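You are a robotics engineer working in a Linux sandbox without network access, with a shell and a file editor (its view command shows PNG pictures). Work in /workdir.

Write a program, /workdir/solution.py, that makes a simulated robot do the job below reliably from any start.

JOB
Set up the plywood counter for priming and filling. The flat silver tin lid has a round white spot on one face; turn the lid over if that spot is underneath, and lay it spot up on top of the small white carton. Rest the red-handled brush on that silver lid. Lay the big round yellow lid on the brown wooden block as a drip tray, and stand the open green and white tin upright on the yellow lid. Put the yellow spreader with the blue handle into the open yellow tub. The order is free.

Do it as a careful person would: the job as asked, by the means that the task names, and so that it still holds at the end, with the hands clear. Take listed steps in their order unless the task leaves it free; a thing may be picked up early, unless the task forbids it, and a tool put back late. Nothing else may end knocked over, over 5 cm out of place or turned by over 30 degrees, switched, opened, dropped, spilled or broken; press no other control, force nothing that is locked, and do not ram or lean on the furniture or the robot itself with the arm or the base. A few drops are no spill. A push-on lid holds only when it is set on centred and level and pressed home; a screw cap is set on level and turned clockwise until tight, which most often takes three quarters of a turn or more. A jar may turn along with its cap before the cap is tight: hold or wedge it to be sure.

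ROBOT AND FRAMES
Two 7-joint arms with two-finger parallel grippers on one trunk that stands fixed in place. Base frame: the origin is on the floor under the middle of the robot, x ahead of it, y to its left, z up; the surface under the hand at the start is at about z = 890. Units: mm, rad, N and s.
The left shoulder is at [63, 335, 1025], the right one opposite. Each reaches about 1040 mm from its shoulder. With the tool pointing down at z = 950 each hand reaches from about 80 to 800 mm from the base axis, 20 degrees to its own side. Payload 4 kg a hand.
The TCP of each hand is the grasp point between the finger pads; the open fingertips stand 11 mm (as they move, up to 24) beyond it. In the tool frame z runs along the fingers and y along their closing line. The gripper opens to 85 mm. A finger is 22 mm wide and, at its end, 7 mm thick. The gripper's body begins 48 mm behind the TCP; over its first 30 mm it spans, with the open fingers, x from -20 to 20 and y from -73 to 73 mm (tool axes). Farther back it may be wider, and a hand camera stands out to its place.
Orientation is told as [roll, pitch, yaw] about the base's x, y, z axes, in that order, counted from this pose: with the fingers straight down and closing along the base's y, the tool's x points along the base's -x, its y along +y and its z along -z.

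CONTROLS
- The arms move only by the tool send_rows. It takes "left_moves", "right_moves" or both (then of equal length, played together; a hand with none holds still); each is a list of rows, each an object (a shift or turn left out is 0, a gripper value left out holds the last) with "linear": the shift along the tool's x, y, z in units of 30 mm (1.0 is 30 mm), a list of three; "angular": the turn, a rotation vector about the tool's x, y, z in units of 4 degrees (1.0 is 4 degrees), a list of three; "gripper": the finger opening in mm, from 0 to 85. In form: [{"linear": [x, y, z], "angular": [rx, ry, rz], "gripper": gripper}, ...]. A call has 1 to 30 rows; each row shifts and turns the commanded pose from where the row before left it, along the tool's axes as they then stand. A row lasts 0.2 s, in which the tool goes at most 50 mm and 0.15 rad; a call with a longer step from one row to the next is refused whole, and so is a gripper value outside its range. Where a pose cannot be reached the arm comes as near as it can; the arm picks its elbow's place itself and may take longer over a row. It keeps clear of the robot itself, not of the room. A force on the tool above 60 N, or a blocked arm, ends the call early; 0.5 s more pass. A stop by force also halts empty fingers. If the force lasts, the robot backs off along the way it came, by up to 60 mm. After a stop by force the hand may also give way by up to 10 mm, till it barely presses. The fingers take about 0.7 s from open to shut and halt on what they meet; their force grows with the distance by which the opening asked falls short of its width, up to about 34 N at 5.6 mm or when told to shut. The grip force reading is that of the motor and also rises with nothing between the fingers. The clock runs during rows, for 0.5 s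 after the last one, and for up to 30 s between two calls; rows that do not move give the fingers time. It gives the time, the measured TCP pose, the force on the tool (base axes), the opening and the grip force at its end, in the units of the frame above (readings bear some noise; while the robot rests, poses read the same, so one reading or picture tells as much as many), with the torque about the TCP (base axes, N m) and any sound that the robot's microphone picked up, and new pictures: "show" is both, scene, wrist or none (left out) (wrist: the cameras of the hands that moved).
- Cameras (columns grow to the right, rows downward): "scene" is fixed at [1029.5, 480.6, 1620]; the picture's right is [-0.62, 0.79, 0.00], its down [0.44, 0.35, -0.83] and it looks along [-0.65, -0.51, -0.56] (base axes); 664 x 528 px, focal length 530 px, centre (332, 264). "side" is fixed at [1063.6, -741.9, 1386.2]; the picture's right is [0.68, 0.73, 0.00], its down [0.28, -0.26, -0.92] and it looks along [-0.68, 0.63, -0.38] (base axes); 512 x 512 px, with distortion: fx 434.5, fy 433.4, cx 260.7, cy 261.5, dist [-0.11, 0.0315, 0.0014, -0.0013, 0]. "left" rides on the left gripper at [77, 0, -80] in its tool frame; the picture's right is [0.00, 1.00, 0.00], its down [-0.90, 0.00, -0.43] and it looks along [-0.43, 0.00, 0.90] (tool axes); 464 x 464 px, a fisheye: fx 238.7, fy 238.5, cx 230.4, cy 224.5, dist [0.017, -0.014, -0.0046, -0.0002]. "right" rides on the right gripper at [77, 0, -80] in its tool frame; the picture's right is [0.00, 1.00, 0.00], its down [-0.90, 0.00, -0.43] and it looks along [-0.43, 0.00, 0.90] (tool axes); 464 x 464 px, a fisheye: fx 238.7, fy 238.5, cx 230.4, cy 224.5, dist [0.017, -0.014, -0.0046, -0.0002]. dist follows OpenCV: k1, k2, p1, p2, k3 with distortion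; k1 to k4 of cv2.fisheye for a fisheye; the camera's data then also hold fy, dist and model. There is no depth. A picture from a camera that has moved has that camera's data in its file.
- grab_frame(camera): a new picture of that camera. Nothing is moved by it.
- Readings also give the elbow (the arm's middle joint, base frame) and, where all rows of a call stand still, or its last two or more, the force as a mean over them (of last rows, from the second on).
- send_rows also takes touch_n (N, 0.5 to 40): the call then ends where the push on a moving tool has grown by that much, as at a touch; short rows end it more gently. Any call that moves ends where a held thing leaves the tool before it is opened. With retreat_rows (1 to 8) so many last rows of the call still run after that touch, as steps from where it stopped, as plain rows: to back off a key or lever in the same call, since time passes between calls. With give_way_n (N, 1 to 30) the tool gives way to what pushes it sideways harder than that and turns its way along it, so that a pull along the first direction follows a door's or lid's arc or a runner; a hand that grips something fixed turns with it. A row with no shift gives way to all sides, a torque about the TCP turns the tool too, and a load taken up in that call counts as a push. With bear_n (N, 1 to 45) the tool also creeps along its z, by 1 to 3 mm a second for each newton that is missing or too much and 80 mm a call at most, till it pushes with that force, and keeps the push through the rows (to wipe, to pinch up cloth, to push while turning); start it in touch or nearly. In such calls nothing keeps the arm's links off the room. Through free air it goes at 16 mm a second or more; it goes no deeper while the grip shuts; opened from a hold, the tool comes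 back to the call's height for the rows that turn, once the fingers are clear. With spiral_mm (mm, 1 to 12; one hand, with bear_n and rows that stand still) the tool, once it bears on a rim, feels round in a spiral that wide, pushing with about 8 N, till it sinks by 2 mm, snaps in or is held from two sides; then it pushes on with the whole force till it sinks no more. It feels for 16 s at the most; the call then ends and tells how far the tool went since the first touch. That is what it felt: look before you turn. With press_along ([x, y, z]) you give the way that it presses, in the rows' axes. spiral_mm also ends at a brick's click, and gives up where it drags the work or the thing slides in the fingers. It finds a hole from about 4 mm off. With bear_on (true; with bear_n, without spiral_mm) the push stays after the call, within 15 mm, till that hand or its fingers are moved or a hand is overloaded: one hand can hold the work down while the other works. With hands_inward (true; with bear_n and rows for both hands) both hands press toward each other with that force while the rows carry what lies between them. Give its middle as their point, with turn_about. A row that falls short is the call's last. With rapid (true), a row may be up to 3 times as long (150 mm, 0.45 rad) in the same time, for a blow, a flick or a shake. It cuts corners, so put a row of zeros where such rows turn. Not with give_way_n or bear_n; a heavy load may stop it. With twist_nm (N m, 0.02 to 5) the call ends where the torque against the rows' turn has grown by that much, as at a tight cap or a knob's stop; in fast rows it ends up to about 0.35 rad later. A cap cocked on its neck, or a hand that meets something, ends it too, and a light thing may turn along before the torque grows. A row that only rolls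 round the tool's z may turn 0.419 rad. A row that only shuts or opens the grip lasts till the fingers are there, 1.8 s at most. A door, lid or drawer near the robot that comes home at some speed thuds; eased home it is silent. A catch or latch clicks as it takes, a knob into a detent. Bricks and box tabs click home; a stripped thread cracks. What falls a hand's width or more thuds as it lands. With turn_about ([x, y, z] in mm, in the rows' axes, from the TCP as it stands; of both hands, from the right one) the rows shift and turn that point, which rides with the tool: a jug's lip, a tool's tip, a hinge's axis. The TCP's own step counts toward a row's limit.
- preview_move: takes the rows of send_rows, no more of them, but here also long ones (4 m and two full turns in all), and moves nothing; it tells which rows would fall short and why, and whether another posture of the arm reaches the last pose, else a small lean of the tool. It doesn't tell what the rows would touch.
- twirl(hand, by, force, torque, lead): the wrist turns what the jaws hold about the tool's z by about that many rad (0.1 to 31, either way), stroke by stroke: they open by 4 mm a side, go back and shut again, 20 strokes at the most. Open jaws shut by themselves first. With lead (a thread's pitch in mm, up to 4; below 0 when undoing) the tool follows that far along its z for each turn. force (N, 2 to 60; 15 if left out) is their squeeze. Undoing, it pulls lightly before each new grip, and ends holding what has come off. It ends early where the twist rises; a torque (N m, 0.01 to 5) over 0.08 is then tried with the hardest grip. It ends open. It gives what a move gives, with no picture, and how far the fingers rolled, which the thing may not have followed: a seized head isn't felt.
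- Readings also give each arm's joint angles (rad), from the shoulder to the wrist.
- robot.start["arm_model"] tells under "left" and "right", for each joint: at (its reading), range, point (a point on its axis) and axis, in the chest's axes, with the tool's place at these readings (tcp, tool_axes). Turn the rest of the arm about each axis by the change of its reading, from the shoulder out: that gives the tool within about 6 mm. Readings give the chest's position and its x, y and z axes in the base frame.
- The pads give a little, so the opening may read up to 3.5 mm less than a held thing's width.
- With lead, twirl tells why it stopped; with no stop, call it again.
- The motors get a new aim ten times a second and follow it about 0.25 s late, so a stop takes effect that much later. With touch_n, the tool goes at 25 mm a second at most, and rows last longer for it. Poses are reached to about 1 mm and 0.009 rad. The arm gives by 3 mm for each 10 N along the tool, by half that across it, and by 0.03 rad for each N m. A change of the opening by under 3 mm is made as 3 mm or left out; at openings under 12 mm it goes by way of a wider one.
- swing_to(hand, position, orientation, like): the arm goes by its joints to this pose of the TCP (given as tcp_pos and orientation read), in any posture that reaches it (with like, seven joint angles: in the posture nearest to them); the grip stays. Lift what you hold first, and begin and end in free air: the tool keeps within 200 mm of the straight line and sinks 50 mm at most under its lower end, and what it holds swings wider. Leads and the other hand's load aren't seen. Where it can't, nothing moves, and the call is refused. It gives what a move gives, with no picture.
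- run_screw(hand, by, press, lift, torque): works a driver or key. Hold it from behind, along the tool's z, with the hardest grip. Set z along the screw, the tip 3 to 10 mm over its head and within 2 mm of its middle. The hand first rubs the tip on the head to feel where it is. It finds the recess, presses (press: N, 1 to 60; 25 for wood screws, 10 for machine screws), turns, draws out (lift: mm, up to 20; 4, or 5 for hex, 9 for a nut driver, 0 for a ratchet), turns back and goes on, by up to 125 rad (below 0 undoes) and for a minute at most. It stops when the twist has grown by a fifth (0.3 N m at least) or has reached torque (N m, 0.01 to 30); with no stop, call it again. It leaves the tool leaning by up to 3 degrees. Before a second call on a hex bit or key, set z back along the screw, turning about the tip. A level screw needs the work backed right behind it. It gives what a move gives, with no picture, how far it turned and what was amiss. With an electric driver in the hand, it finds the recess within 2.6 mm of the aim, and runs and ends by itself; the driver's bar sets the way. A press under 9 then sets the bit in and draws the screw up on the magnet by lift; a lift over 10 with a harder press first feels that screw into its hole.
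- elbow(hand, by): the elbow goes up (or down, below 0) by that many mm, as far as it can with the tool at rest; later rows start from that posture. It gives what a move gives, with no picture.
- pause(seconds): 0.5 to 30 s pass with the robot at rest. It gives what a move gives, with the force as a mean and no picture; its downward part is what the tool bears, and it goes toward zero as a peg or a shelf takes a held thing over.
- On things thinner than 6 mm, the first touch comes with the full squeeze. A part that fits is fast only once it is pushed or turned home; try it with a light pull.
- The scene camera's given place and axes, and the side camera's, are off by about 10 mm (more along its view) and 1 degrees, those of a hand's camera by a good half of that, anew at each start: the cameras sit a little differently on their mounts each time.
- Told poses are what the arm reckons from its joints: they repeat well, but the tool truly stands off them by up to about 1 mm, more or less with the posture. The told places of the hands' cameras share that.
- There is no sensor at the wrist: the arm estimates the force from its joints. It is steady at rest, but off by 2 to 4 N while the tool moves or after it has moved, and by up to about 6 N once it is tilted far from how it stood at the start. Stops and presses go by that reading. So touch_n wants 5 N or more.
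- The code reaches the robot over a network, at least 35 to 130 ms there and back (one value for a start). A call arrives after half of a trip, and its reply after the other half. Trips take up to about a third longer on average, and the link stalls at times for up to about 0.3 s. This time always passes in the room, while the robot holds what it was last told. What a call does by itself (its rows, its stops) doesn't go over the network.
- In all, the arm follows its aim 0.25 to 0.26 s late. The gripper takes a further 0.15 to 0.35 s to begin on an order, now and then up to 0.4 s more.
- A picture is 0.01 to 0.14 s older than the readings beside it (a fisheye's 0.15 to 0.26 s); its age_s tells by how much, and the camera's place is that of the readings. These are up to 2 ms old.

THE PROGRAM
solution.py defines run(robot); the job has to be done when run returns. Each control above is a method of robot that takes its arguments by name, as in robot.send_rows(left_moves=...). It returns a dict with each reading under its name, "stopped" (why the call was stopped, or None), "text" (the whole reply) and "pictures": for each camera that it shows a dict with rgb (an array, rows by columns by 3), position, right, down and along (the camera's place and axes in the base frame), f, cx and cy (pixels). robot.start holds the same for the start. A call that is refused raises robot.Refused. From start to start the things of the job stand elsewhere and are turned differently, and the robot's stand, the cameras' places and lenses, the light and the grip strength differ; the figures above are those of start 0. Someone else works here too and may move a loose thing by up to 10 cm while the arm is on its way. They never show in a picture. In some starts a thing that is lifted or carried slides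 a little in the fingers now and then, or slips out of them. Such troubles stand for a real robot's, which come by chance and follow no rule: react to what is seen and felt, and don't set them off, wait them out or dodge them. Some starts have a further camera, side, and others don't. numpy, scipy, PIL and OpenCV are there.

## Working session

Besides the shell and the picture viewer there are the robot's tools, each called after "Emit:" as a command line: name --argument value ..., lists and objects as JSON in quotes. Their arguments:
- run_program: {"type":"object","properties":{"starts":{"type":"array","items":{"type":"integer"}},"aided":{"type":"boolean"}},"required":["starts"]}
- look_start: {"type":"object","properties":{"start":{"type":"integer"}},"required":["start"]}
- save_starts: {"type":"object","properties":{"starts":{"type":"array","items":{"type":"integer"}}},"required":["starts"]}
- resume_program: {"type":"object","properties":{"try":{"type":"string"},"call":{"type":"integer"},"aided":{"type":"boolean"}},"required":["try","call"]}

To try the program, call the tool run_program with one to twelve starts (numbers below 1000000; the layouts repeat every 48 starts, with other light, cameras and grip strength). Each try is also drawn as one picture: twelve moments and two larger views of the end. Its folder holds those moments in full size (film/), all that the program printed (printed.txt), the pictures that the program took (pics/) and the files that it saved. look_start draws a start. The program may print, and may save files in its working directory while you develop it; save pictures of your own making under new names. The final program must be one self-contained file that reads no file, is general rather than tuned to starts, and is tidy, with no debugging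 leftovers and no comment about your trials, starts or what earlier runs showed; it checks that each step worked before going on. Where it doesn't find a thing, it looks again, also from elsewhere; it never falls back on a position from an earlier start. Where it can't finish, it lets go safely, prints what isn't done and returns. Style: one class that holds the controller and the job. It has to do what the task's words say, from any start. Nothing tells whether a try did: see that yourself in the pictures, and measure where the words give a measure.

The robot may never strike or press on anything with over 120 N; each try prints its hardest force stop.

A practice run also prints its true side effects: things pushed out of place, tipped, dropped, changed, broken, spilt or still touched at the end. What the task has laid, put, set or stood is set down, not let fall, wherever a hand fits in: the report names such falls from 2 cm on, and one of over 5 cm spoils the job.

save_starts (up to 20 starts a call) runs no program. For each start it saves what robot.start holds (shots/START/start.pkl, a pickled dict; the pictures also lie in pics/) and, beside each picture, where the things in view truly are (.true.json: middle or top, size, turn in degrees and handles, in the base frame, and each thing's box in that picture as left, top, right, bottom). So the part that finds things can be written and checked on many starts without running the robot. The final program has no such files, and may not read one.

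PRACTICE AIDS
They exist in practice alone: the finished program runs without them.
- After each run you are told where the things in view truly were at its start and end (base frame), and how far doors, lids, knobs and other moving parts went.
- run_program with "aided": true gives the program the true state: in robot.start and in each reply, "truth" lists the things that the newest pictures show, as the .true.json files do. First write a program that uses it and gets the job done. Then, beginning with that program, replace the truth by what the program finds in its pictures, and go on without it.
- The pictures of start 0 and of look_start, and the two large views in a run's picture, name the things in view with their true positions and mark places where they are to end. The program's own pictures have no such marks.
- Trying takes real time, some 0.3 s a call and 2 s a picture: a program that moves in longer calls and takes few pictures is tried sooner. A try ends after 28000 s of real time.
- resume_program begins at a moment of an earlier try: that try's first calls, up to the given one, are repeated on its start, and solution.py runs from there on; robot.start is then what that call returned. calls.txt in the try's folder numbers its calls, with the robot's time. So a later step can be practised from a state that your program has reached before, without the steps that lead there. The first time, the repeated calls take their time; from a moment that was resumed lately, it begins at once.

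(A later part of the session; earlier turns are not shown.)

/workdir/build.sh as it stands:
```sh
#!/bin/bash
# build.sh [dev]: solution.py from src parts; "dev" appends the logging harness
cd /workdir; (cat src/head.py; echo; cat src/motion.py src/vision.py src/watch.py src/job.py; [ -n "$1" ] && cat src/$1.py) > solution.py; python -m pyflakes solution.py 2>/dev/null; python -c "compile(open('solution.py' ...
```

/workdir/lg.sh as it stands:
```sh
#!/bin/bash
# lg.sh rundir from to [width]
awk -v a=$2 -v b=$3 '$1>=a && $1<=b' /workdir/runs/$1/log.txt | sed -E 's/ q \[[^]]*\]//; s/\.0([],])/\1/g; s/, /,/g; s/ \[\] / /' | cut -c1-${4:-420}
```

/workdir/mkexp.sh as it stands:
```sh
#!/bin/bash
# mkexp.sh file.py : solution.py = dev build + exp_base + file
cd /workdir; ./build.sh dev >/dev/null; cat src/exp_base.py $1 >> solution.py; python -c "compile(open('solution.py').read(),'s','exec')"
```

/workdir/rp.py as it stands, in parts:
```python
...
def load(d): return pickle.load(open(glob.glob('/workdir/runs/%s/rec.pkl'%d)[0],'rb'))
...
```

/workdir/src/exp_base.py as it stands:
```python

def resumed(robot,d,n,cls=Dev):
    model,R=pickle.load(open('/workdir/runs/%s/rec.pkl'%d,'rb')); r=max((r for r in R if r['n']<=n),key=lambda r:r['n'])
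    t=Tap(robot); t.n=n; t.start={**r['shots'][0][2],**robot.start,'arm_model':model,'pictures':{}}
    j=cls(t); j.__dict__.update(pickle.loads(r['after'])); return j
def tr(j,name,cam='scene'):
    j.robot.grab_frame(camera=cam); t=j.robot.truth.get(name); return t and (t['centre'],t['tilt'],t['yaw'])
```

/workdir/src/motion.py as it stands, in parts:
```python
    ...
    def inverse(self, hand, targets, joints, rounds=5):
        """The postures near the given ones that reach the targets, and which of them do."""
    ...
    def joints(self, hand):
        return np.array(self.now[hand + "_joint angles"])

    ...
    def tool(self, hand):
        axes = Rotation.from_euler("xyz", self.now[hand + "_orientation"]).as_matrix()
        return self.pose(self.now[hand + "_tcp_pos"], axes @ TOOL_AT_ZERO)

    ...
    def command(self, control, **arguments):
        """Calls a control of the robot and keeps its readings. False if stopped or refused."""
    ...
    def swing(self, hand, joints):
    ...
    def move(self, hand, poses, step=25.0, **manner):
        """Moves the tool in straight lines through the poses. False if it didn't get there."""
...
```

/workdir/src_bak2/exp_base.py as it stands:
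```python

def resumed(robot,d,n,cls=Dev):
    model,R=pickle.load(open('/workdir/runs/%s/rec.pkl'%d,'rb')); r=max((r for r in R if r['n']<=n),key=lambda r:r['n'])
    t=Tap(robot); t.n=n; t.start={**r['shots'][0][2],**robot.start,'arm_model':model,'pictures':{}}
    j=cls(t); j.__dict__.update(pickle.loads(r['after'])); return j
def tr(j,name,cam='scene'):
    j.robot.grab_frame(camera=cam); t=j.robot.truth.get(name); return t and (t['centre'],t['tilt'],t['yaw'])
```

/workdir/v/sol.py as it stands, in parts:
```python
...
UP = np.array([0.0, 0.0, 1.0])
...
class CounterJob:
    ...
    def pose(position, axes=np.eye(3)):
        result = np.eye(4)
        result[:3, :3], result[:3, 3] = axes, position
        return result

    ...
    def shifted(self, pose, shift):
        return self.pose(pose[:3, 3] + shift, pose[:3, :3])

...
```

```bash
cd /workdir && cat > e1.py <<'E'
def run(robot):
    j=resumed(robot,'023_start219',36); h='right'; n='silver lid'
    print(tr(j,n),tr(j,'block'))
    for k in range(6):
        j.move(h,[j.shifted(j.tool(h),-5*UP)],step=3,touch_n=6); print(j.tool(h)[:3,3],j.now['right_contact_force'],j.now['stopped'],tr(j,n),tr(j,'block'))
E
./mkexp.sh e1.py
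```

```text
(no output)
```

Emit:
resume_program --try "023_start219" --call 36 --aided true

```text
start 219: the program ran to its end; ended at 74 s after 20 calls; force stops 0; side effects: primer tin/cap is still touched; picture: runs/024_start219/film.png
truly, at the start (base frame, mm): primer tin lid middle [766.0, 28.0, 911.0], turned 87.0 degrees; downlight box middle [631.0, 41.0, 945.0], turned 86.0 degrees; filler tub lid middle [460.0, -50.0, 906.0], turned -90.0 degrees; oak worktop offcut middle [896.0, 65.0, 903.0], turned -171.0 degrees; primer tin middle [730.0, 260.0, 925.0], turned -145.0 degrees; plastic spreader middle [812.0, -167.0, 898.0], turned 24.0 degrees; yellow filler tub middle [632.0, -339.0, 979.0], turned 88.0 degrees; paint brush middle [425.0, -321.0, 896.0], turned -85.0 degrees
truly, at the end (base frame, mm): primer tin lid middle [766.0, 26.0, 894.0], turned 87.0 degrees; downlight box middle [631.0, 41.0, 945.0], turned 86.0 degrees; filler tub lid middle [460.0, -50.0, 906.0], turned -90.0 degrees; oak worktop offcut middle [898.0, 65.0, 908.0], turned -171.0 degrees; primer tin middle [730.0, 260.0, 925.0], turned -145.0 degrees; plastic spreader middle [812.0, -167.0, 898.0], turned 24.0 degrees; yellow filler tub middle [632.0, -339.0, 979.0], turned 88.0 degrees; paint brush middle [425.0, -321.0, 896.0], turned -85.0 degrees; peninsula top drawer middle [566.0, -25.0, 788.0], slid to 0.0 (shut 0.0, open 410.0); tape measure middle [1000.0, -153.0, 907.0], turned -90.0 degrees; peninsula middle drawer middle [556.0, -25.0, 539.0], slid to 0.0 (shut 0.0, open 410.0)
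truly, parts that move: peninsula top drawer slides from 0 (shut) to 410 (open) mm: 0 at the start, 0 to 0 on the way, 0 at the end; peninsula middle drawer slides from 0 (shut) to 410 (open) mm: 0 at the start, 0 to 0 on the way, 0 at the end
([766.0, 28.0, 911.0], 163, 87.0) ([896.0, 65.0, 903.0], 0, -171.0)
[763.   19.3 947.5] [-1.1, -1.6, 0.6] None ([766.0, 28.0, 911.0], 163, 87.0) ([896.0, 65.0, 903.0], 0, -171.0)
[763.3  19.1 942.8] [-1.9, -1.5, 0.5] None ([766.0, 28.0, 911.0], 163, 87.0) ([896.0, 65.0, 903.0], 0, -171.0)
[763.3  19.2 938.5] [-1.6, -1.8, 1.7] None ([766.0, 27.0, 907.0], 166, 87.0) ([896.0, 65.0, 903.0], 0, -171.0)
[763.1  18.5 934.4] [-1.9, -1.7, 3.5] None ([766.0, 26.0, 903.0], 171, 87.0) ([896.0, 65.0, 903.0], 0, -171.0)
[762.9  19.1 927.7] [-2.5, -1.5, 0.7] None ([766.0, 26.0, 895.0], 180, 87.0) ([898.0, 65.0, 908.0], 3, -171.0)
[763.3  19.  924.7] [-2.6, -1.5, 2.8] None ([766.0, 26.0, 894.0], 180, 87.0) ([898.0, 65.0, 908.0], 3, -171.0)
```

```bash
cd /workdir
cat > /tmp/q.py <<'E'
import glob,json,numpy as np,collections
D=collections.defaultdict(dict)
for f in glob.glob('/workdir/shots/*/pics/*scene*.true.json'):
    s=int(f.split('/')[3]); 
    T=json.load(open(f)); T=T['things'] if isinstance(T,dict) and 'things' in T else T
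    for t in T:
        c=np.array(t.get('centre') or t.get('top')); D[t['name']][s%48]=(round(min(np.hypot(c[0]-63,c[1]-y) for y in (335,-335))),c.round().tolist(),t.get('tilt'))
for n,v in D.items():
    r=sorted((x[0],k,x[1]) for k,x in v.items() if x[1][2]>800); print(n,len(r),r[:2],r[-4:])
print([(k,x) for k,x in D['primer tin lid'].items() if x[2] and 5<x[2]<175])
E
python /tmp/q.py; ./lg.sh 023_start226 95 135 260; cat runs/023_start226/printed.txt
```

```text
primer tin lid 32 [(197, 17, [238.0, 244.0, 894.0]), (328, 11, [390.0, 309.0, 894.0])] [(767, 27, [766.0, 28.0, 911.0]), (788, 13, [794.0, -40.0, 894.0]), (792, 34, [785.0, -10.0, 894.0]), (825, 8, [867.0, 148.0, 894.0])]
downlight box 40 [(288, 17, [242.0, 110.0, 945.0]), (327, 0, [390.0, 318.0, 945.0])] [(698, 36, [732.0, 137.0, 945.0]), (701, 15, [717.0, 84.0, 945.0]), (723, 37, [782.0, 259.0, 945.0]), (731, 34, [762.0, 122.0, 945.0])]
filler tub lid 40 [(341, 0, [310.0, -100.0, 906.0]), (341, 17, [310.0, -100.0, 906.0])] [(530, 15, [510.0, -50.0, 906.0]), (530, 24, [510.0, -50.0, 906.0]), (530, 29, [510.0, -50.0, 906.0]), (530, 37, [510.0, -50.0, 906.0])]
oak worktop offcut 40 [(590, 0, [579.0, -48.0, 903.0]), (658, 45, [684.0, 116.0, 903.0])] [(888, 44, [911.0, 71.0, 903.0]), (939, 24, [974.0, 106.0, 903.0]), (946, 15, [984.0, 121.0, 903.0]), (947, 34, [979.0, 94.0, 903.0])]
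primer tin 40 [(464, 6, [527.0, 333.0, 925.0]), (495, 16, [556.0, 286.0, 925.0])] [(845, 23, [908.0, 318.0, 925.0]), (861, 46, [916.0, 216.0, 925.0]), (878, 12, [941.0, 326.0, 925.0]), (901, 37, [959.0, 241.0, 925.0])]
plastic spreader 40 [(555, 37, [609.0, -233.0, 898.0]), (573, 30, [612.0, -170.0, 898.0])] [(794, 31, [830.0, -131.0, 898.0]), (799, 36, [861.0, -305.0, 898.0]), (814, 11, [867.0, -207.0, 898.0]), (903, 15, [930.0, -84.0, 898.0])]
yellow filler tub 40 [(397, 0, [457.0, -387.0, 979.0]), (412, 43, [475.0, -344.0, 979.0])] [(710, 20, [770.0, -402.0, 979.0]), (790, 24, [852.0, -381.0, 979.0]), (790, 34, [849.0, -417.0, 979.0]), (821, 37, [883.0, -373.0, 979.0])]
paint brush 40 [(211, 43, [274.0, -340.0, 896.0]), (239, 0, [282.0, -430.0, 896.0])] [(447, 34, [510.0, -316.0, 896.0]), (450, 26, [511.0, -298.0, 896.0]), (457, 3, [517.0, -287.0, 896.0]), (462, 29, [510.0, -217.0, 896.0])]
[(39, (512, [574.0, 308.0, 919.0], 153)), (27, (767, [766.0, 28.0, 911.0], 163)), (9, (495, [553.0, 262.0, 916.0], 157)), (4, (389, [368.0, 94.0, 905.0], 169))]
95 169 l swing [758,324,998.3] F [1.8,1.5,-3.8] w 42.5 dq 0.03  
100 look tub(849,-421,890)0.62/106 e4 blo(980,90,889)0.63/74 e3 yel(978,91,916)0.76/87 e4 tin(793,293,889)0.38/162 e2 car(761,118,890)0.62/63 e3 sil(783,-10,890)0.43/43 e1 spr(748,-155,889)0.69/64 e3 bru(509,-318,889)0.66/68 e3 spot False [-0,-0.00999999977648
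100 ACT G tin left 4.8695414514774304 34.99980769194951
101 173 l send_ [758.3,327,998.3] F [2.3,0.6,-4.3] w 42.5   
102 177 l send_ ['touch_n'] [758.8,326.6,953.2] F [2.3,1.7,-3.2] w 42.5   
103 178 l send_ [758.9,326.8,956.4] F [2.4,0.8,0] w 8.9   
104 180 l send_ [758.3,326.6,994.9] F [2,0.6,-8.7] w 8.9   
105 182 l swing [837.7,286.9,1043.9] F [4,0,-8.1] w 8.9 dq 0.01  
106 183 l swing [875.1,260.3,1062.5] F [3.1,-0.2,-7.5] w 8.9 dq 0.03  
107 184 l swing [931.5,206.5,1073.6] F [2.9,-0.3,-5.8] w 8.9 dq 0.01  
108 186 l swing [960.8,169.1,1064.1] F [3.1,0.6,-7] w 8.9 dq 0.02  
109 188 l swing [968,159.4,1064.9] F [2.4,-0.7,-6.2] w 8.9 dq 0.01  
110 189 l swing [975.9,138.3,1020.9] F [2.9,1.4,-6.2] w 8.9 dq 0.03  
111 190 l send_ [976.5,139.5,1007.4] F [1.3,2.3,-4.3] w 8.9  stopped in row 1 (left hand): the arm was blocked; the commanded pose is now the measured one 
112 194 l swing [908.6,211.4,1062.9] F [3.1,0.2,-6.8] w 8.4 dq 0.04  
113 197 l swing [825.2,283,1052.1] F [3.4,1.1,-6.8] w 8.4 dq 0.01  
114 198 l swing [803.6,298.7,1055] F [1.6,1.8,-7.7] w 8.4 dq 0.01  
115 199 l swing [800,306.3,1054] F [3.1,0.9,-7.7] w 8.4 dq 0.01  
116 200 l swing [765.6,294.4,1050.2] F [2.7,1.1,-7.5] w 8.4 dq 0.03  
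117 202 l swing [636.8,308.3,1065.6] F [3.5,0.9,-8.6] w 8.4 dq 0.02  
118 203 l swing [598,254.5,1046.8] F [3.6,0.9,-7.6] w 8.4 dq 0.01  
119 204 l swing [573.1,160.5,1023] F [4.1,2.1,-7.8] w 8.4 dq 0.01  
120 206 l swing [514.5,51.4,992] F [2.9,1.3,-7.8] w 8.4 dq 0.00  
121 208 l swing [498.8,52.2,991.5] F [3.1,0.7,-7.4] w 8.4 dq 0.01  
122 209 l swing [453.9,59.8,993.8] F [3.2,0.2,-7.8] w 8.4 dq 0.00  
122 ACT P tin left 12.888550150718348 35.00000000000001
123 210 l send_ [451.9,59.8,993.4] F [2.4,1.1,-7.6] w 8.4   
124 213 l send_ ['touch_n'] [454.1,59.6,958.6] F [2.2,0.5,-7.8] w 8.4  stopped in row 14 (left hand): the force on the tool changed by as much as was asked; the commanded pose now lies on the 
125 214 l send_ ['touch_n'] [453.2,59.6,958.3] F [2,0.9,-6.3] w 8.4  stopped in row 2 (left hand): the force on the tool changed by as much as was asked; the commanded pose now lies on the  
126 216 l send_ ['touch_n'] [453.6,59.2,957.9] F [1.2,1,-6.8] w 8.4  stopped in row 2 (left hand): the force on the tool changed by as much as was asked; the commanded pose now lies on the  
127 217 l send_ [453.7,59.1,958.1] F [2.6,0.7,-4.7] w 22.1   
128 218 l send_ [453.7,60.6,992.6] F [3,0.3,-4.8] w 22.1   
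129 220 l send_ [453.6,60.7,992.9] F [3.1,0.2,-2.8] w 85.2   
132 222 l swing [460.6,70.9,1000.7] F [2.3,0.8,-3.2] w 85.2 dq 0.03  
133 225 l swing [478.7,166.3,1092.5] F [1.6,0.1,-1.1] w 85.2 dq 0.02  
134 226 l swing [482.2,194.3,1200.6] F [0.8,-0.2,0.3] w 85.2 dq 0.02  
135 228 l swing [481,203.1,1233.8] F [-0.4,-1.1,-0.3] w 85.2 dq 0.00  
| sye-r90@35 Gye-r20@58 [78 look yellow lid err 10 ] Pye-r14@78 Gti-l35@100 STOP 111 stopped in row 1 (left hand): the arm was blocked; the commanded pose is now the measured one
NOROUTE@111 Pti-l35@122ASIDE | [169 look spreader moved 97 ] Gsp-r80@177 Psp-r45@193 ssi-r62@209 ssi-r75@225 Gsi-l20@250 Psi-l13@270 Gbr-r45@291 Pbr-r45@307 Gti-l35@327 STOP 339 stopped in row 2 (left hand): the arm was blocked; the commanded pose is now the measured one
NOROUTE@339 Pti-l35@350ASIDE | Gti-l35@397 Pti-l35@416 | cpu 149
```

```bash
cd /workdir && for d in 018_start171 023_start196 016_start4 016_start9 017_start39; do echo == $d; grep -m1 -A5 "ACT s silver" runs/$d/log.txt | sed -E 's/ q \[[^]]*\]//' | cut -c1-200; done; grep -n -A9 "ACT P tin" runs/023_start190/log.txt | sed -E 's/ q \[[^]]*\]//' | cut -c1-230
```

```text
== 018_start171
35 ACT s silver lid right 4.291064148260862 49.999999999999986
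36 64 r send_ [] [764.5, 19.7, 949.3] F [-0.1, 2.8, -0.9] w 0.0   
37 66 r send_ ['touch_n'] [764.5, 19.3, 936.0] F [0.5, 1.2, 0.0] w 0.0  stopped in row 7 (right hand): the force on the tool changed by as much as was asked; the commanded pose now lies on the 
38 70 r send_ ['bear_n'] [744.0, -31.7, 931.9] F [3.6, 4.7, 7.0] w 0.0   
39 71 r send_ [] [744.2, -35.0, 963.8] F [0.1, 1.0, 0.1] w 0.0   
44 look tub(633,-341,890)0.71/43 e3 blo(897,63,889)0.73/137 e2 yel(459,-51,889)0.73/89 e2 tin(730,261,889)0.53/180 e2 car(630,39,890)0.56/113 e1 sil(761,-8,902)0.44/67 e5 spr(810,-169,889)0.70/36 e3 b
== 023_start196
175 ACT s silver lid right 1.2967389224778487 90.0
176 293 r send_ [] [366.0, 88.5, 944.1] F [-1.7, 1.9, 0.4] w 0.0   
177 296 r send_ ['touch_n'] [365.6, 88.3, 922.8] F [-1.8, 1.5, 3.3] w 0.0  stopped in row 10 (right hand): the force on the tool changed by as much as was asked; the commanded pose now lies on th 
178 299 r send_ ['bear_n'] [261.3, 115.0, 922.8] F [4.0, -0.7, 8.0] w 0.0   
179 300 r send_ [] [259.8, 114.2, 969.3] F [-0.6, 1.3, 1.0] w 0.0   
184 look tub(569,-349,890)0.64/51 e3 blo(732,58,890)0.63/58 e2 yel(744,69,916)0.62/70 e1 tin(731,59,937)0.68/107 e3 car(444,202,890)0.51/101 e2 sil(261,115,890)0.63/76 e3 spr(571,-357,937)0.00/0 e-1 b
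== 016_start4
35 ACT s silver lid right 1.3385541915092212 90.0
36 66 r send_ [] [368.8, 94.8, 944.6] F [2.0, -0.4, 1.4] w 0.0   
37 68 r send_ ['touch_n'] [369.4, 96.2, 935.1] F [0.7, 0.6, 2.1] w 0.0  stopped in row 6 (right hand): the force on the tool changed by as much as was asked; the commanded pose now lies on the 
38 74 r send_ ['bear_n'] [299.0, 150.3, 922.7] F [4.3, -3.7, 6.1] w 0.0   
39 76 r send_ ['bear_n'] [293.2, 154.2, 922.5] F [3.6, -3.3, 7.6] w 0.0   
40 76 r send_ [] [293.3, 154.8, 969.4] F [0.4, -1.1, 1.3] w 0.0   
== 016_start9
229 ACT s silver lid left 1.619460004990195 90.0
230 339 l send_ [] [555.2, 261.3, 935.7] F [2.4, -0.7, 1.4] w 0.0   
231 341 l send_ ['touch_n'] [554.9, 260.0, 922.8] F [0.0, 1.1, 3.6] w 0.0  stopped in row 7 (left hand): the force on the tool changed by as much as was asked; the commanded pose now lies on the  
232 344 l send_ ['bear_n'] [591.4, 344.1, 922.7] F [0.7, -1.7, 7.5] w 0.0   
233 345 l send_ [] [591.0, 345.3, 970.1] F [1.1, 0.5, 0.4] w 0.0   
238 look tub(581,-334,890)0.57/96 e1 blo(730,127,890)0.66/76 e2 yel(727,128,916)0.75/66 e2 tin(728,129,937)0.58/79 e1 car(458,220,890)0.61/77 e2 sil(589,341,889)0.55/75 e3 spr(590,-335,937)0.00/0 e-1 
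== 017_start39
179 ACT s silver lid left 2.297789853682649 90.0
180 256 l send_ [] [575.5, 301.8, 934.1] F [2.0, 0.4, 1.1] w 0.0   
181 258 l send_ ['touch_n'] [575.9, 302.5, 922.9] F [1.9, 0.8, 1.8] w 0.0  stopped in row 7 (left hand): the force on the tool changed by as much as was asked; the commanded pose now lies on the  
182 262 l send_ ['bear_n'] [712.6, 394.1, 923.1] F [-0.8, 0.0, 5.5] w 0.0   
183 263 l send_ [] [713.0, 395.0, 968.9] F [0.5, 0.7, 0.9] w 0.0   
188 look tub(604,-350,890)0.64/85 e3 blo(856,61,889)0.68/52 e2 yel(851,63,916)0.73/65 e1 tin(851,60,937)0.68/85 e2 car(481,349,890)0.55/79 e3 sil(712,394,889)0.60/54 e2 spr(607,-343,937)0.00/0 e-1 bru
68:109 ACT P tin left 0.7865393230503991 45.00000000000003
69-110 169 l send_ [] [644.5, -35.9, 1049.0] F [0.1, -3.1, -9.8] w 6.4   
70-111 172 l send_ ['touch_n'] [645.1, -35.6, 1015.2] F [0.7, -2.2, -4.8] w 6.4  stopped in row 14 (left hand): the force on the tool changed by as much as was asked; the commanded pose now lies on the 
71-112 174 l send_ ['touch_n'] [644.8, -36.9, 1014.2] F [1.0, -3.9, 1.4] w 6.4   
72-113 175 l send_ ['touch_n'] [644.5, -37.6, 1013.3] F [0.1, -5.1, 6.7] w 6.4   
73-114 177 l send_ [] [644.6, -37.1, 1013.2] F [-0.4, -2.7, -3.4] w 22.0   
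74-115 178 l send_ [] [645.5, -32.8, 1037.6] F [0.5, -3.7, -6.6] w 22.0   
75-116 180 l send_ [] [645.6, -32.8, 1037.4] F [0.5, -3.4, -6.5] w 85.2   
76-119 185 l swing [] [537.8, 85.1, 1178.5] F [-0.3, -2.8, -4.2] w 85.2 dq 0.00  
77-120 186 l swing [] [479.4, 200.6, 1240.6] F [-0.5, -1.8, -2.1] w 85.2 dq 0.01  
```

```bash
cd /workdir && awk '($1>=104 && $1<=112)||($1>=334&&$1<=340)||($1>=404&&$1<=425)' runs/023_start226/log.txt | cut -c1-200; awk '($1>=108 && $1<=116)' runs/023_start190/log.txt | cut -c1-170; python - <<'E'
import pickle
m,R=pickle.load(open('/workdir/runs/023_start226/rec.pkl','rb')); print(m['left']['range'])
E
```

```text
104 180 l send_ [] [758.3, 326.6, 994.9] F [2.0, 0.6, -8.7] w 8.9 q [0.69, 0.78, 0.64, 1.45, 0.72, 0.59, 1.56]   
105 182 l swing [] [837.7, 286.9, 1043.9] F [4.0, 0.0, -8.1] w 8.9 q [0.5, 0.8, 0.4, 1.14, 0.7, 0.68, 1.83] dq 0.01  
106 183 l swing [] [875.1, 260.3, 1062.5] F [3.1, -0.2, -7.5] w 8.9 q [0.42, 0.83, 0.29, 0.99, 0.65, 0.69, 2.0] dq 0.03  
107 184 l swing [] [931.5, 206.5, 1073.6] F [2.9, -0.3, -5.8] w 8.9 q [0.29, 0.92, 0.04, 0.76, 0.62, 0.66, 2.31] dq 0.01  
108 186 l swing [] [960.8, 169.1, 1064.1] F [3.1, 0.6, -7.0] w 8.9 q [0.24, 1.01, -0.09, 0.6, 0.57, 0.65, 2.52] dq 0.02  
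109 188 l swing [] [968.0, 159.4, 1064.9] F [2.4, -0.7, -6.2] w 8.9 q [0.23, 1.04, -0.13, 0.53, 0.55, 0.67, 2.59] dq 0.01  
110 189 l swing [] [975.9, 138.3, 1020.9] F [2.9, 1.4, -6.2] w 8.9 q [0.25, 1.12, -0.15, 0.48, 0.55, 0.67, 2.62] dq 0.03  
111 190 l send_ [] [976.5, 139.5, 1007.4] F [1.3, 2.3, -4.3] w 8.9 q [0.25, 1.14, -0.15, 0.45, 0.55, 0.69, 2.64]  stopped in row 1 (left hand): the arm was blocked; the commanded pose is now the measu
112 194 l swing [] [908.6, 211.4, 1062.9] F [3.1, 0.2, -6.8] w 8.4 q [0.33, 0.94, 0.01, 0.69, 0.72, 0.87, 2.16] dq 0.04  
334 526 l swing [] [654.3, -75.0, 1086.5] F [1.0, 0.7, -3.7] w 7.2 q [-0.22, 0.83, -1.2, 1.43, 0.69, 0.43, 0.1] dq 0.02  
335 527 l swing [] [827.6, -35.3, 1072.1] F [1.3, -1.6, -4.0] w 7.2 q [-0.01, 0.96, -0.95, 0.99, 0.81, 0.51, -0.1] dq 0.06  
336 529 l swing [] [924.3, 12.1, 1056.6] F [0.4, 0.3, -5.0] w 7.2 q [0.12, 1.1, -0.85, 0.64, 0.96, 0.63, -0.27] dq 0.01  
337 530 l swing [] [966.7, 47.3, 1044.9] F [2.7, -0.2, -5.6] w 7.2 q [0.23, 1.21, -0.76, 0.32, 0.97, 0.77, -0.32] dq 0.04  
338 532 l swing [] [963.4, 46.1, 1007.2] F [1.7, -0.9, -4.1] w 7.2 q [0.19, 1.23, -0.84, 0.4, 1.05, 0.73, -0.35] dq 0.04  
339 533 l send_ [] [963.3, 45.4, 1007.2] F [2.2, 0.0, -3.4] w 7.2 q [0.19, 1.23, -0.81, 0.41, 1.01, 0.72, -0.33]  stopped in row 2 (left hand): the arm was blocked; the commanded pose is now the measu
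340 534 l swing [] [948.9, 30.3, 1008.2] F [3.0, -0.6, -4.2] w 7.2 q [0.16, 1.21, -0.86, 0.47, 0.98, 0.71, -0.24] dq 0.03  
404 644 l swing [] [487.7, 8.9, 1029.9] F [-0.4, 0.8, -2.3] w 9.6 q [0.27, 0.55, 0.18, 1.62, -1.09, 1.34, 2.13] dq 0.04  
405 645 l swing [] [549.6, -49.1, 1069.5] F [-1.9, -0.4, -1.7] w 9.6 q [0.35, 0.57, 0.18, 1.44, -1.15, 1.23, 1.86] dq 0.04  
406 647 l swing [] [649.2, -78.3, 1085.7] F [0.2, 0.1, -2.5] w 9.6 q [0.45, 0.63, 0.26, 1.28, -1.2, 1.01, 1.58] dq 0.03  
407 648 l swing [] [741.7, -78.0, 1088.2] F [0.3, -0.2, -3.5] w 9.6 q [0.52, 0.71, 0.35, 1.14, -1.18, 0.8, 1.28] dq 0.07  
408 650 l swing [] [753.3, -80.0, 1091.0] F [2.5, -1.5, -3.0] w 9.6 q [0.54, 0.73, 0.37, 1.1, -1.15, 0.78, 1.22] dq 0.07  
409 651 l swing [] [786.0, -60.7, 1088.4] F [1.0, -0.6, -3.5] w 9.6 q [0.52, 0.76, 0.4, 1.05, -1.14, 0.75, 1.14] dq 0.08  
410 653 l swing [] [866.7, -10.7, 1085.3] F [2.6, 0.1, -4.9] w 9.6 q [0.52, 0.89, 0.57, 0.85, -1.08, 0.71, 0.83] dq 0.07  
411 656 l swing [] [963.6, 46.6, 1037.0] F [4.0, 0.5, -6.8] w 9.6 q [0.47, 1.18, 0.94, 0.41, -0.99, 0.76, 0.17] dq 0.05  
416 look tub(849,-421,890)0.63/98 e5 blo(980,91,889)0.64/69 e3 yel(978,91,916)0.71/68 e3 tin(975,92,970)0.41/107 e1 car(762,117,890)0.43/46 e3 sil(766,108,1000)0.35/22 e2 spr(858,-422,937)0.00/0 e-1 b
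416 ACT P tin left 4.142792910162933 35.00000000000002
417 659 l send_ [] [966.7, 44.9, 1043.7] F [1.6, 0.5, -5.3] w 9.6 q [0.44, 1.19, 0.95, 0.33, -0.97, 0.8, 0.12]   
418 663 l send_ ['touch_n'] [966.4, 44.6, 1007.0] F [2.3, 0.0, -4.1] w 8.9 q [0.5, 1.19, 0.92, 0.51, -1.03, 0.66, 0.26]   
419 665 l send_ [] [966.7, 45.1, 1009.1] F [3.4, 0.0, -0.8] w 22.3 q [0.51, 1.18, 0.89, 0.55, -1.05, 0.62, 0.3]   
420 667 l send_ [] [966.7, 45.1, 1043.9] F [3.0, 0.3, -1.7] w 22.3 q [0.45, 1.19, 0.95, 0.34, -0.98, 0.79, 0.13]   
425 look tub(849,-421,890)0.63/96 e4 blo(980,91,889)0.62/76 e3 yel(978,91,916)0.63/83 e3 tin(980,86,937)0.58/118 e3 car(762,117,890)0.43/46 e4 sil(766,108,1000)0.35/23 e2 spr(858,-422,937)0.00/0 e-1 b
109 look tub(733,-401,890)0.60/144 e1 blo(686,-11,889)0.61/65 e2 yel(694,-15,916)0.62/75 e5 tin(702,-25,971)0.31/124 e5 car(384,148,890)0.65/64 e1 sil(512,219,890)0.47/47
109 ACT P tin left 0.7865393230503991 45.00000000000003
110 169 l send_ [] [644.5, -35.9, 1049.0] F [0.1, -3.1, -9.8] w 6.4 q [0.62, 0.48, 0.26, 1.52, -0.78, 0.52, 0.92]   
111 172 l send_ ['touch_n'] [645.1, -35.6, 1015.2] F [0.7, -2.2, -4.8] w 6.4 q [0.56, 0.51, 0.16, 1.59, -0.87, 0.41, 1.03]  stopped in row 14 (left hand): the force on th
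112 174 l send_ ['touch_n'] [644.8, -36.9, 1014.2] F [1.0, -3.9, 1.4] w 6.4 q [0.56, 0.52, 0.16, 1.59, -0.86, 0.4, 1.03]   
113 175 l send_ ['touch_n'] [644.5, -37.6, 1013.3] F [0.1, -5.1, 6.7] w 6.4 q [0.56, 0.52, 0.16, 1.59, -0.86, 0.4, 1.03]   
114 177 l send_ [] [644.6, -37.1, 1013.2] F [-0.4, -2.7, -3.4] w 22.0 q [0.57, 0.52, 0.17, 1.59, -0.85, 0.4, 1.02]   
115 178 l send_ [] [645.5, -32.8, 1037.6] F [0.5, -3.7, -6.6] w 22.0 q [0.56, 0.49, 0.2, 1.54, -0.82, 0.5, 0.95]   
116 180 l send_ [] [645.6, -32.8, 1037.4] F [0.5, -3.4, -6.5] w 85.2 q [0.56, 0.49, 0.2, 1.54, -0.82, 0.5, 0.95]   
[[-3.05433, 3.05433], [-2.19911, 2.19911], [-3.05433, 3.05433], [0.03491, 2.53073], [-3.05433, 3.05433], [-2.04204, 2.04204], [-3.05433, 3.05433]]
```

```bash
cd /workdir && for d in 017_start34 016_start15 016_start24; do echo $d; grep -m1 -B4 -A5 "ACT P tin" runs/$d/log.txt | grep -v look | cut -c1-170; done; cat > e1.py <<'E'
def run(robot):
    j=resumed(robot,'023_start226',109); h='left'
    def show(t): print(t,j.tool(h)[:3,3],j.now['left_contact_force'],np.round(j.joints(h),2).tolist(),(j.now.get('stopped') or '')[:60],tr(j,'tin'))
    show('start'); T=j.tool(h); G=j.pose((976,139,1047),T[:3,:3])
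    j.command('pause',seconds=2); show('pause')
    q,ok=j.inverse(h,G[None],j.joints(h)[None],20); print(q.round(2),ok)
    j.swing(h,q[0]); show('swing'); print(j.now['text'][:300])
    j.command('pause',seconds=2); show('pause')
    j.move(h,[G]); show('move')
    j.move(h,[j.shifted(G,(-10,0,0))]); show('move')
    j.move(h,[j.shifted(G,(-20,0,0))]); show('move')
    j.move(h,[j.shifted(G,(0,0,0))],step=3); show('move')
    j.move(h,[j.shifted(G,(8,0,0))],step=3); show('move')
E
./mkexp.sh e1.py
```

```text
017_start34
137 227 l swing [] [975.8, 153.3, 1072.3] F [-2.4, -0.5, -5.8] w 9.1 q [0.41, 1.16, 1.24, 0.52, 1.73, -0.86, 0.39] dq 0.02  
138 228 l swing [] [982.8, 138.3, 1032.7] F [-2.0, 0.0, -6.0] w 9.1 q [0.41, 1.22, 1.28, 0.52, 1.6, -0.85, 0.47] dq 0.02  
139 229 l send_ [] [982.3, 139.8, 1036.1] F [-1.8, 0.2, -6.0] w 9.1 q [0.4, 1.22, 1.29, 0.48, 1.62, -0.87, 0.43]   
144 ACT P tin left 3.246076222259684 35.00000000000001
145 233 l send_ [] [982.1, 142.7, 1035.7] F [-1.8, 1.2, -6.3] w 9.1 q [0.41, 1.21, 1.28, 0.52, 1.6, -0.85, 0.48]   
146 236 l send_ ['touch_n'] [982.1, 141.7, 1009.5] F [-2.0, -0.7, -6.1] w 9.1 q [0.44, 1.23, 1.24, 0.62, 1.56, -0.79, 0.58]   
147 238 l send_ ['touch_n'] [981.2, 142.5, 1002.6] F [-1.6, -1.0, -3.1] w 9.1 q [0.44, 1.24, 1.24, 0.61, 1.57, -0.8, 0.57]  stopped in row 5 (left hand): the force on the
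148 239 l send_ [] [981.5, 142.9, 1003.1] F [-2.0, -0.9, -1.9] w 21.6 q [0.44, 1.24, 1.24, 0.62, 1.57, -0.79, 0.58]   
149 242 l send_ [] [982.4, 142.7, 1035.4] F [-1.9, -0.2, -2.1] w 21.6 q [0.41, 1.21, 1.27, 0.52, 1.61, -0.85, 0.47]   
016_start15
333 568 l swing [] [957.9, 165.3, 1044.9] F [-1.3, 1.1, -2.6] w 7.2 q [0.19, 1.03, -0.3, 0.64, 0.84, 0.67, 2.41] dq 0.01  
334 569 l swing [] [962.9, 165.4, 1047.9] F [-1.3, 2.5, -1.6] w 7.2 q [0.18, 1.04, -0.32, 0.61, 0.83, 0.67, 2.45] dq 0.03  
335 571 l swing [] [976.8, 171.6, 1055.9] F [-1.1, 1.2, -2.3] w 7.2 q [0.14, 1.1, -0.47, 0.48, 0.85, 0.73, 2.59] dq 0.04  
340 ACT P tin left 1.5893883276857808 35.00000000000001
341 574 l send_ [] [967.1, 171.9, 1059.3] F [-1.2, 1.9, -2.6] w 7.2 q [0.13, 1.05, -0.46, 0.57, 0.86, 0.7, 2.56]   
342 579 l send_ ['touch_n'] [967.2, 172.4, 1013.6] F [-2.2, 2.4, 1.5] w 7.2 q [0.12, 1.07, -0.4, 0.68, 0.9, 0.59, 2.45]  stopped in row 19 (left hand): the force on the t
343 580 l send_ ['touch_n'] [966.0, 172.4, 1013.5] F [-1.4, 1.9, 2.1] w 7.2 q [0.12, 1.06, -0.4, 0.68, 0.9, 0.58, 2.45]  stopped in row 4 (left hand): the force on the to
344 582 l send_ [] [967.0, 172.3, 1011.1] F [-1.8, 0.9, 2.1] w 22.0 q [0.12, 1.06, -0.38, 0.69, 0.91, 0.57, 2.43]   
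345 584 l send_ [] [966.9, 170.8, 1058.1] F [-0.3, 1.6, 1.7] w 22.0 q [0.13, 1.05, -0.44, 0.58, 0.86, 0.69, 2.55]   
016_start24
113 189 l swing [] [949.4, 131.7, 1043.6] F [3.9, -1.1, -8.2] w 9.2 q [0.33, 1.07, -0.12, 0.53, 0.75, 0.77, 2.31] dq 0.03  
114 190 l swing [] [963.2, 145.3, 1047.5] F [2.8, -0.8, -7.3] w 9.2 q [0.21, 1.06, -0.29, 0.56, 0.75, 0.69, 2.51] dq 0.01  
115 191 l swing [] [971.6, 153.9, 1056.1] F [2.7, 1.0, -6.8] w 9.2 q [0.19, 1.08, -0.33, 0.48, 0.72, 0.72, 2.6] dq 0.02  
120 ACT P tin left 1.4996423608801668 35.00000000000001
121 194 l send_ [] [967.7, 155.9, 1051.7] F [3.4, -0.8, -7.8] w 9.2 q [0.18, 1.06, -0.32, 0.55, 0.74, 0.68, 2.57]   
122 199 l send_ ['touch_n'] [966.4, 154.0, 1006.5] F [3.6, 0.0, -4.2] w 9.2 q [0.18, 1.07, -0.26, 0.67, 0.77, 0.56, 2.47]  stopped in row 18 (left hand): the force on the
123 200 l send_ ['touch_n'] [966.0, 154.6, 1006.1] F [4.1, 0.8, -3.6] w 9.2 q [0.19, 1.07, -0.26, 0.65, 0.77, 0.58, 2.47]  stopped in row 3 (left hand): the force on the 
124 202 l send_ [] [965.3, 154.0, 1007.1] F [2.6, -1.7, -1.7] w 21.5 q [0.19, 1.07, -0.26, 0.66, 0.77, 0.58, 2.46]   
125 204 l send_ [] [967.1, 154.9, 1051.8] F [2.6, -0.2, -3.1] w 21.5 q [0.18, 1.05, -0.31, 0.56, 0.74, 0.66, 2.56]   
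```

Emit:
resume_program --try "023_start226" --call 109 --aided true

```text
start 226: the program ran to its end; ended at 204 s after 17 calls; force stops 0; side effects: primer tin is still touched; picture: runs/025_start226/film.png
truly, at the start (base frame, mm): primer tin lid middle [785.0, -10.0, 894.0], turned 10.0 degrees; downlight box middle [762.0, 122.0, 945.0], turned 10.0 degrees; filler tub lid middle [510.0, -100.0, 906.0], turned -90.0 degrees; oak worktop offcut middle [979.0, 94.0, 903.0], turned -174.0 degrees; primer tin middle [792.0, 294.0, 925.0], turned -63.0 degrees; plastic spreader middle [748.0, -153.0, 898.0], turned -133.0 degrees; yellow filler tub middle [849.0, -417.0, 979.0], turned -116.0 degrees; paint brush middle [510.0, -316.0, 896.0], turned -103.0 degrees
truly, at the end (base frame, mm): primer tin lid middle [785.0, -10.0, 894.0], turned 10.0 degrees; downlight box middle [762.0, 122.0, 945.0], turned 10.0 degrees; filler tub lid middle [976.0, 95.0, 933.0], turned -10.0 degrees; oak worktop offcut middle [979.0, 94.0, 903.0], turned -174.0 degrees; primer tin middle [989.0, 93.0, 1003.0], turned -103.0 degrees; plastic spreader middle [748.0, -153.0, 898.0], turned -133.0 degrees; yellow filler tub middle [849.0, -417.0, 979.0], turned -116.0 degrees; paint brush middle [510.0, -316.0, 896.0], turned -103.0 degrees; tape measure middle [1050.0, -203.0, 907.0], turned -90.0 degrees
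truly, parts that move: peninsula top drawer slides from 0 (shut) to 410 (open) mm: 0 at the start, 0 to 0 on the way, 0 at the end; peninsula middle drawer slides from 0 (shut) to 410 (open) mm: 0 at the start, 0 to 0 on the way, 0 at the end
start [ 967.9  159.3 1064.9] [2.4, -0.7, -6.2] [0.23, 1.04, -0.13, 0.53, 0.55, 0.67, 2.59]  ([972.0, 113.0, 1032.0], 2, -103.0)
pause [ 968.2  159.4 1064. ] [2.2, -0.4, -6.0] [0.23, 1.04, -0.13, 0.53, 0.56, 0.67, 2.59]  ([972.0, 113.0, 1032.0], 2, -103.0)
[[ 0.27  1.1  -0.12  0.45  0.56  0.7   2.58]] [ True]
swing [ 975.8  138.5 1036.2] [4.0, -0.5, -6.1] [0.27, 1.12, -0.12, 0.44, 0.56, 0.71, 2.58]  ([979.0, 92.0, 1003.0], 1, -103.0)
t: 191.4
left_tcp_pos: [975.8, 138.5, 1036.2]
left_orientation: [-0.002, -0.959, 0.035]
left_contact_force: [4.0, -0.5, -6.1]
left_moment: [0.39, 0.07, 0.2]
left_width: 8.9
left_finger_force: 38.7
left_joint angles: [0.267, 1.119, -0.122, 0.442, 0.557, 0.707, 2.583]
left_elbow: [426.1, 236.0, 1210.0
pause [ 975.4  138.4 1032.7] [3.0, -1.1, -6.1] [0.27, 1.12, -0.12, 0.44, 0.56, 0.71, 2.58]  ([979.0, 92.0, 1001.0], 1, -103.0)
STOP 117 stopped in row 1 (left hand): the arm was blocked; the commanded pose is now the measured one
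move [ 976.4  139.5 1028.1] [2.6, 0.3, -6.7] [0.26, 1.12, -0.12, 0.45, 0.56, 0.7, 2.58] stopped in row 1 (left hand): the arm was blocked; the comma ([980.0, 93.0, 995.0], 1, -103.0)
STOP 119 stopped in row 1 (left hand): the arm was blocked; the commanded pose is now the measured one
move [ 965.2  138.7 1009.4] [3.4, 0.6, -5.4] [0.27, 1.1, -0.1, 0.54, 0.57, 0.67, 2.55] stopped in row 1 (left hand): the arm was blocked; the comma ([968.0, 93.0, 975.0], 2, -103.0)
move [ 956.5  139.1 1019.5] [2.1, -0.4, -7.2] [0.27, 1.05, -0.09, 0.62, 0.58, 0.62, 2.5]  ([960.0, 93.0, 989.0], 1, -103.0)
move [ 975.2  140.2 1069.5] [3.7, 0.6, -6.6] [0.26, 1.07, -0.12, 0.48, 0.57, 0.67, 2.56]  ([981.0, 94.0, 1038.0], 4, -103.0)
move [ 984.5  139.  1036.8] [2.6, 0.8, -5.9] [0.26, 1.17, -0.15, 0.33, 0.55, 0.76, 2.63]  ([989.0, 93.0, 1004.0], 2, -103.0)
```

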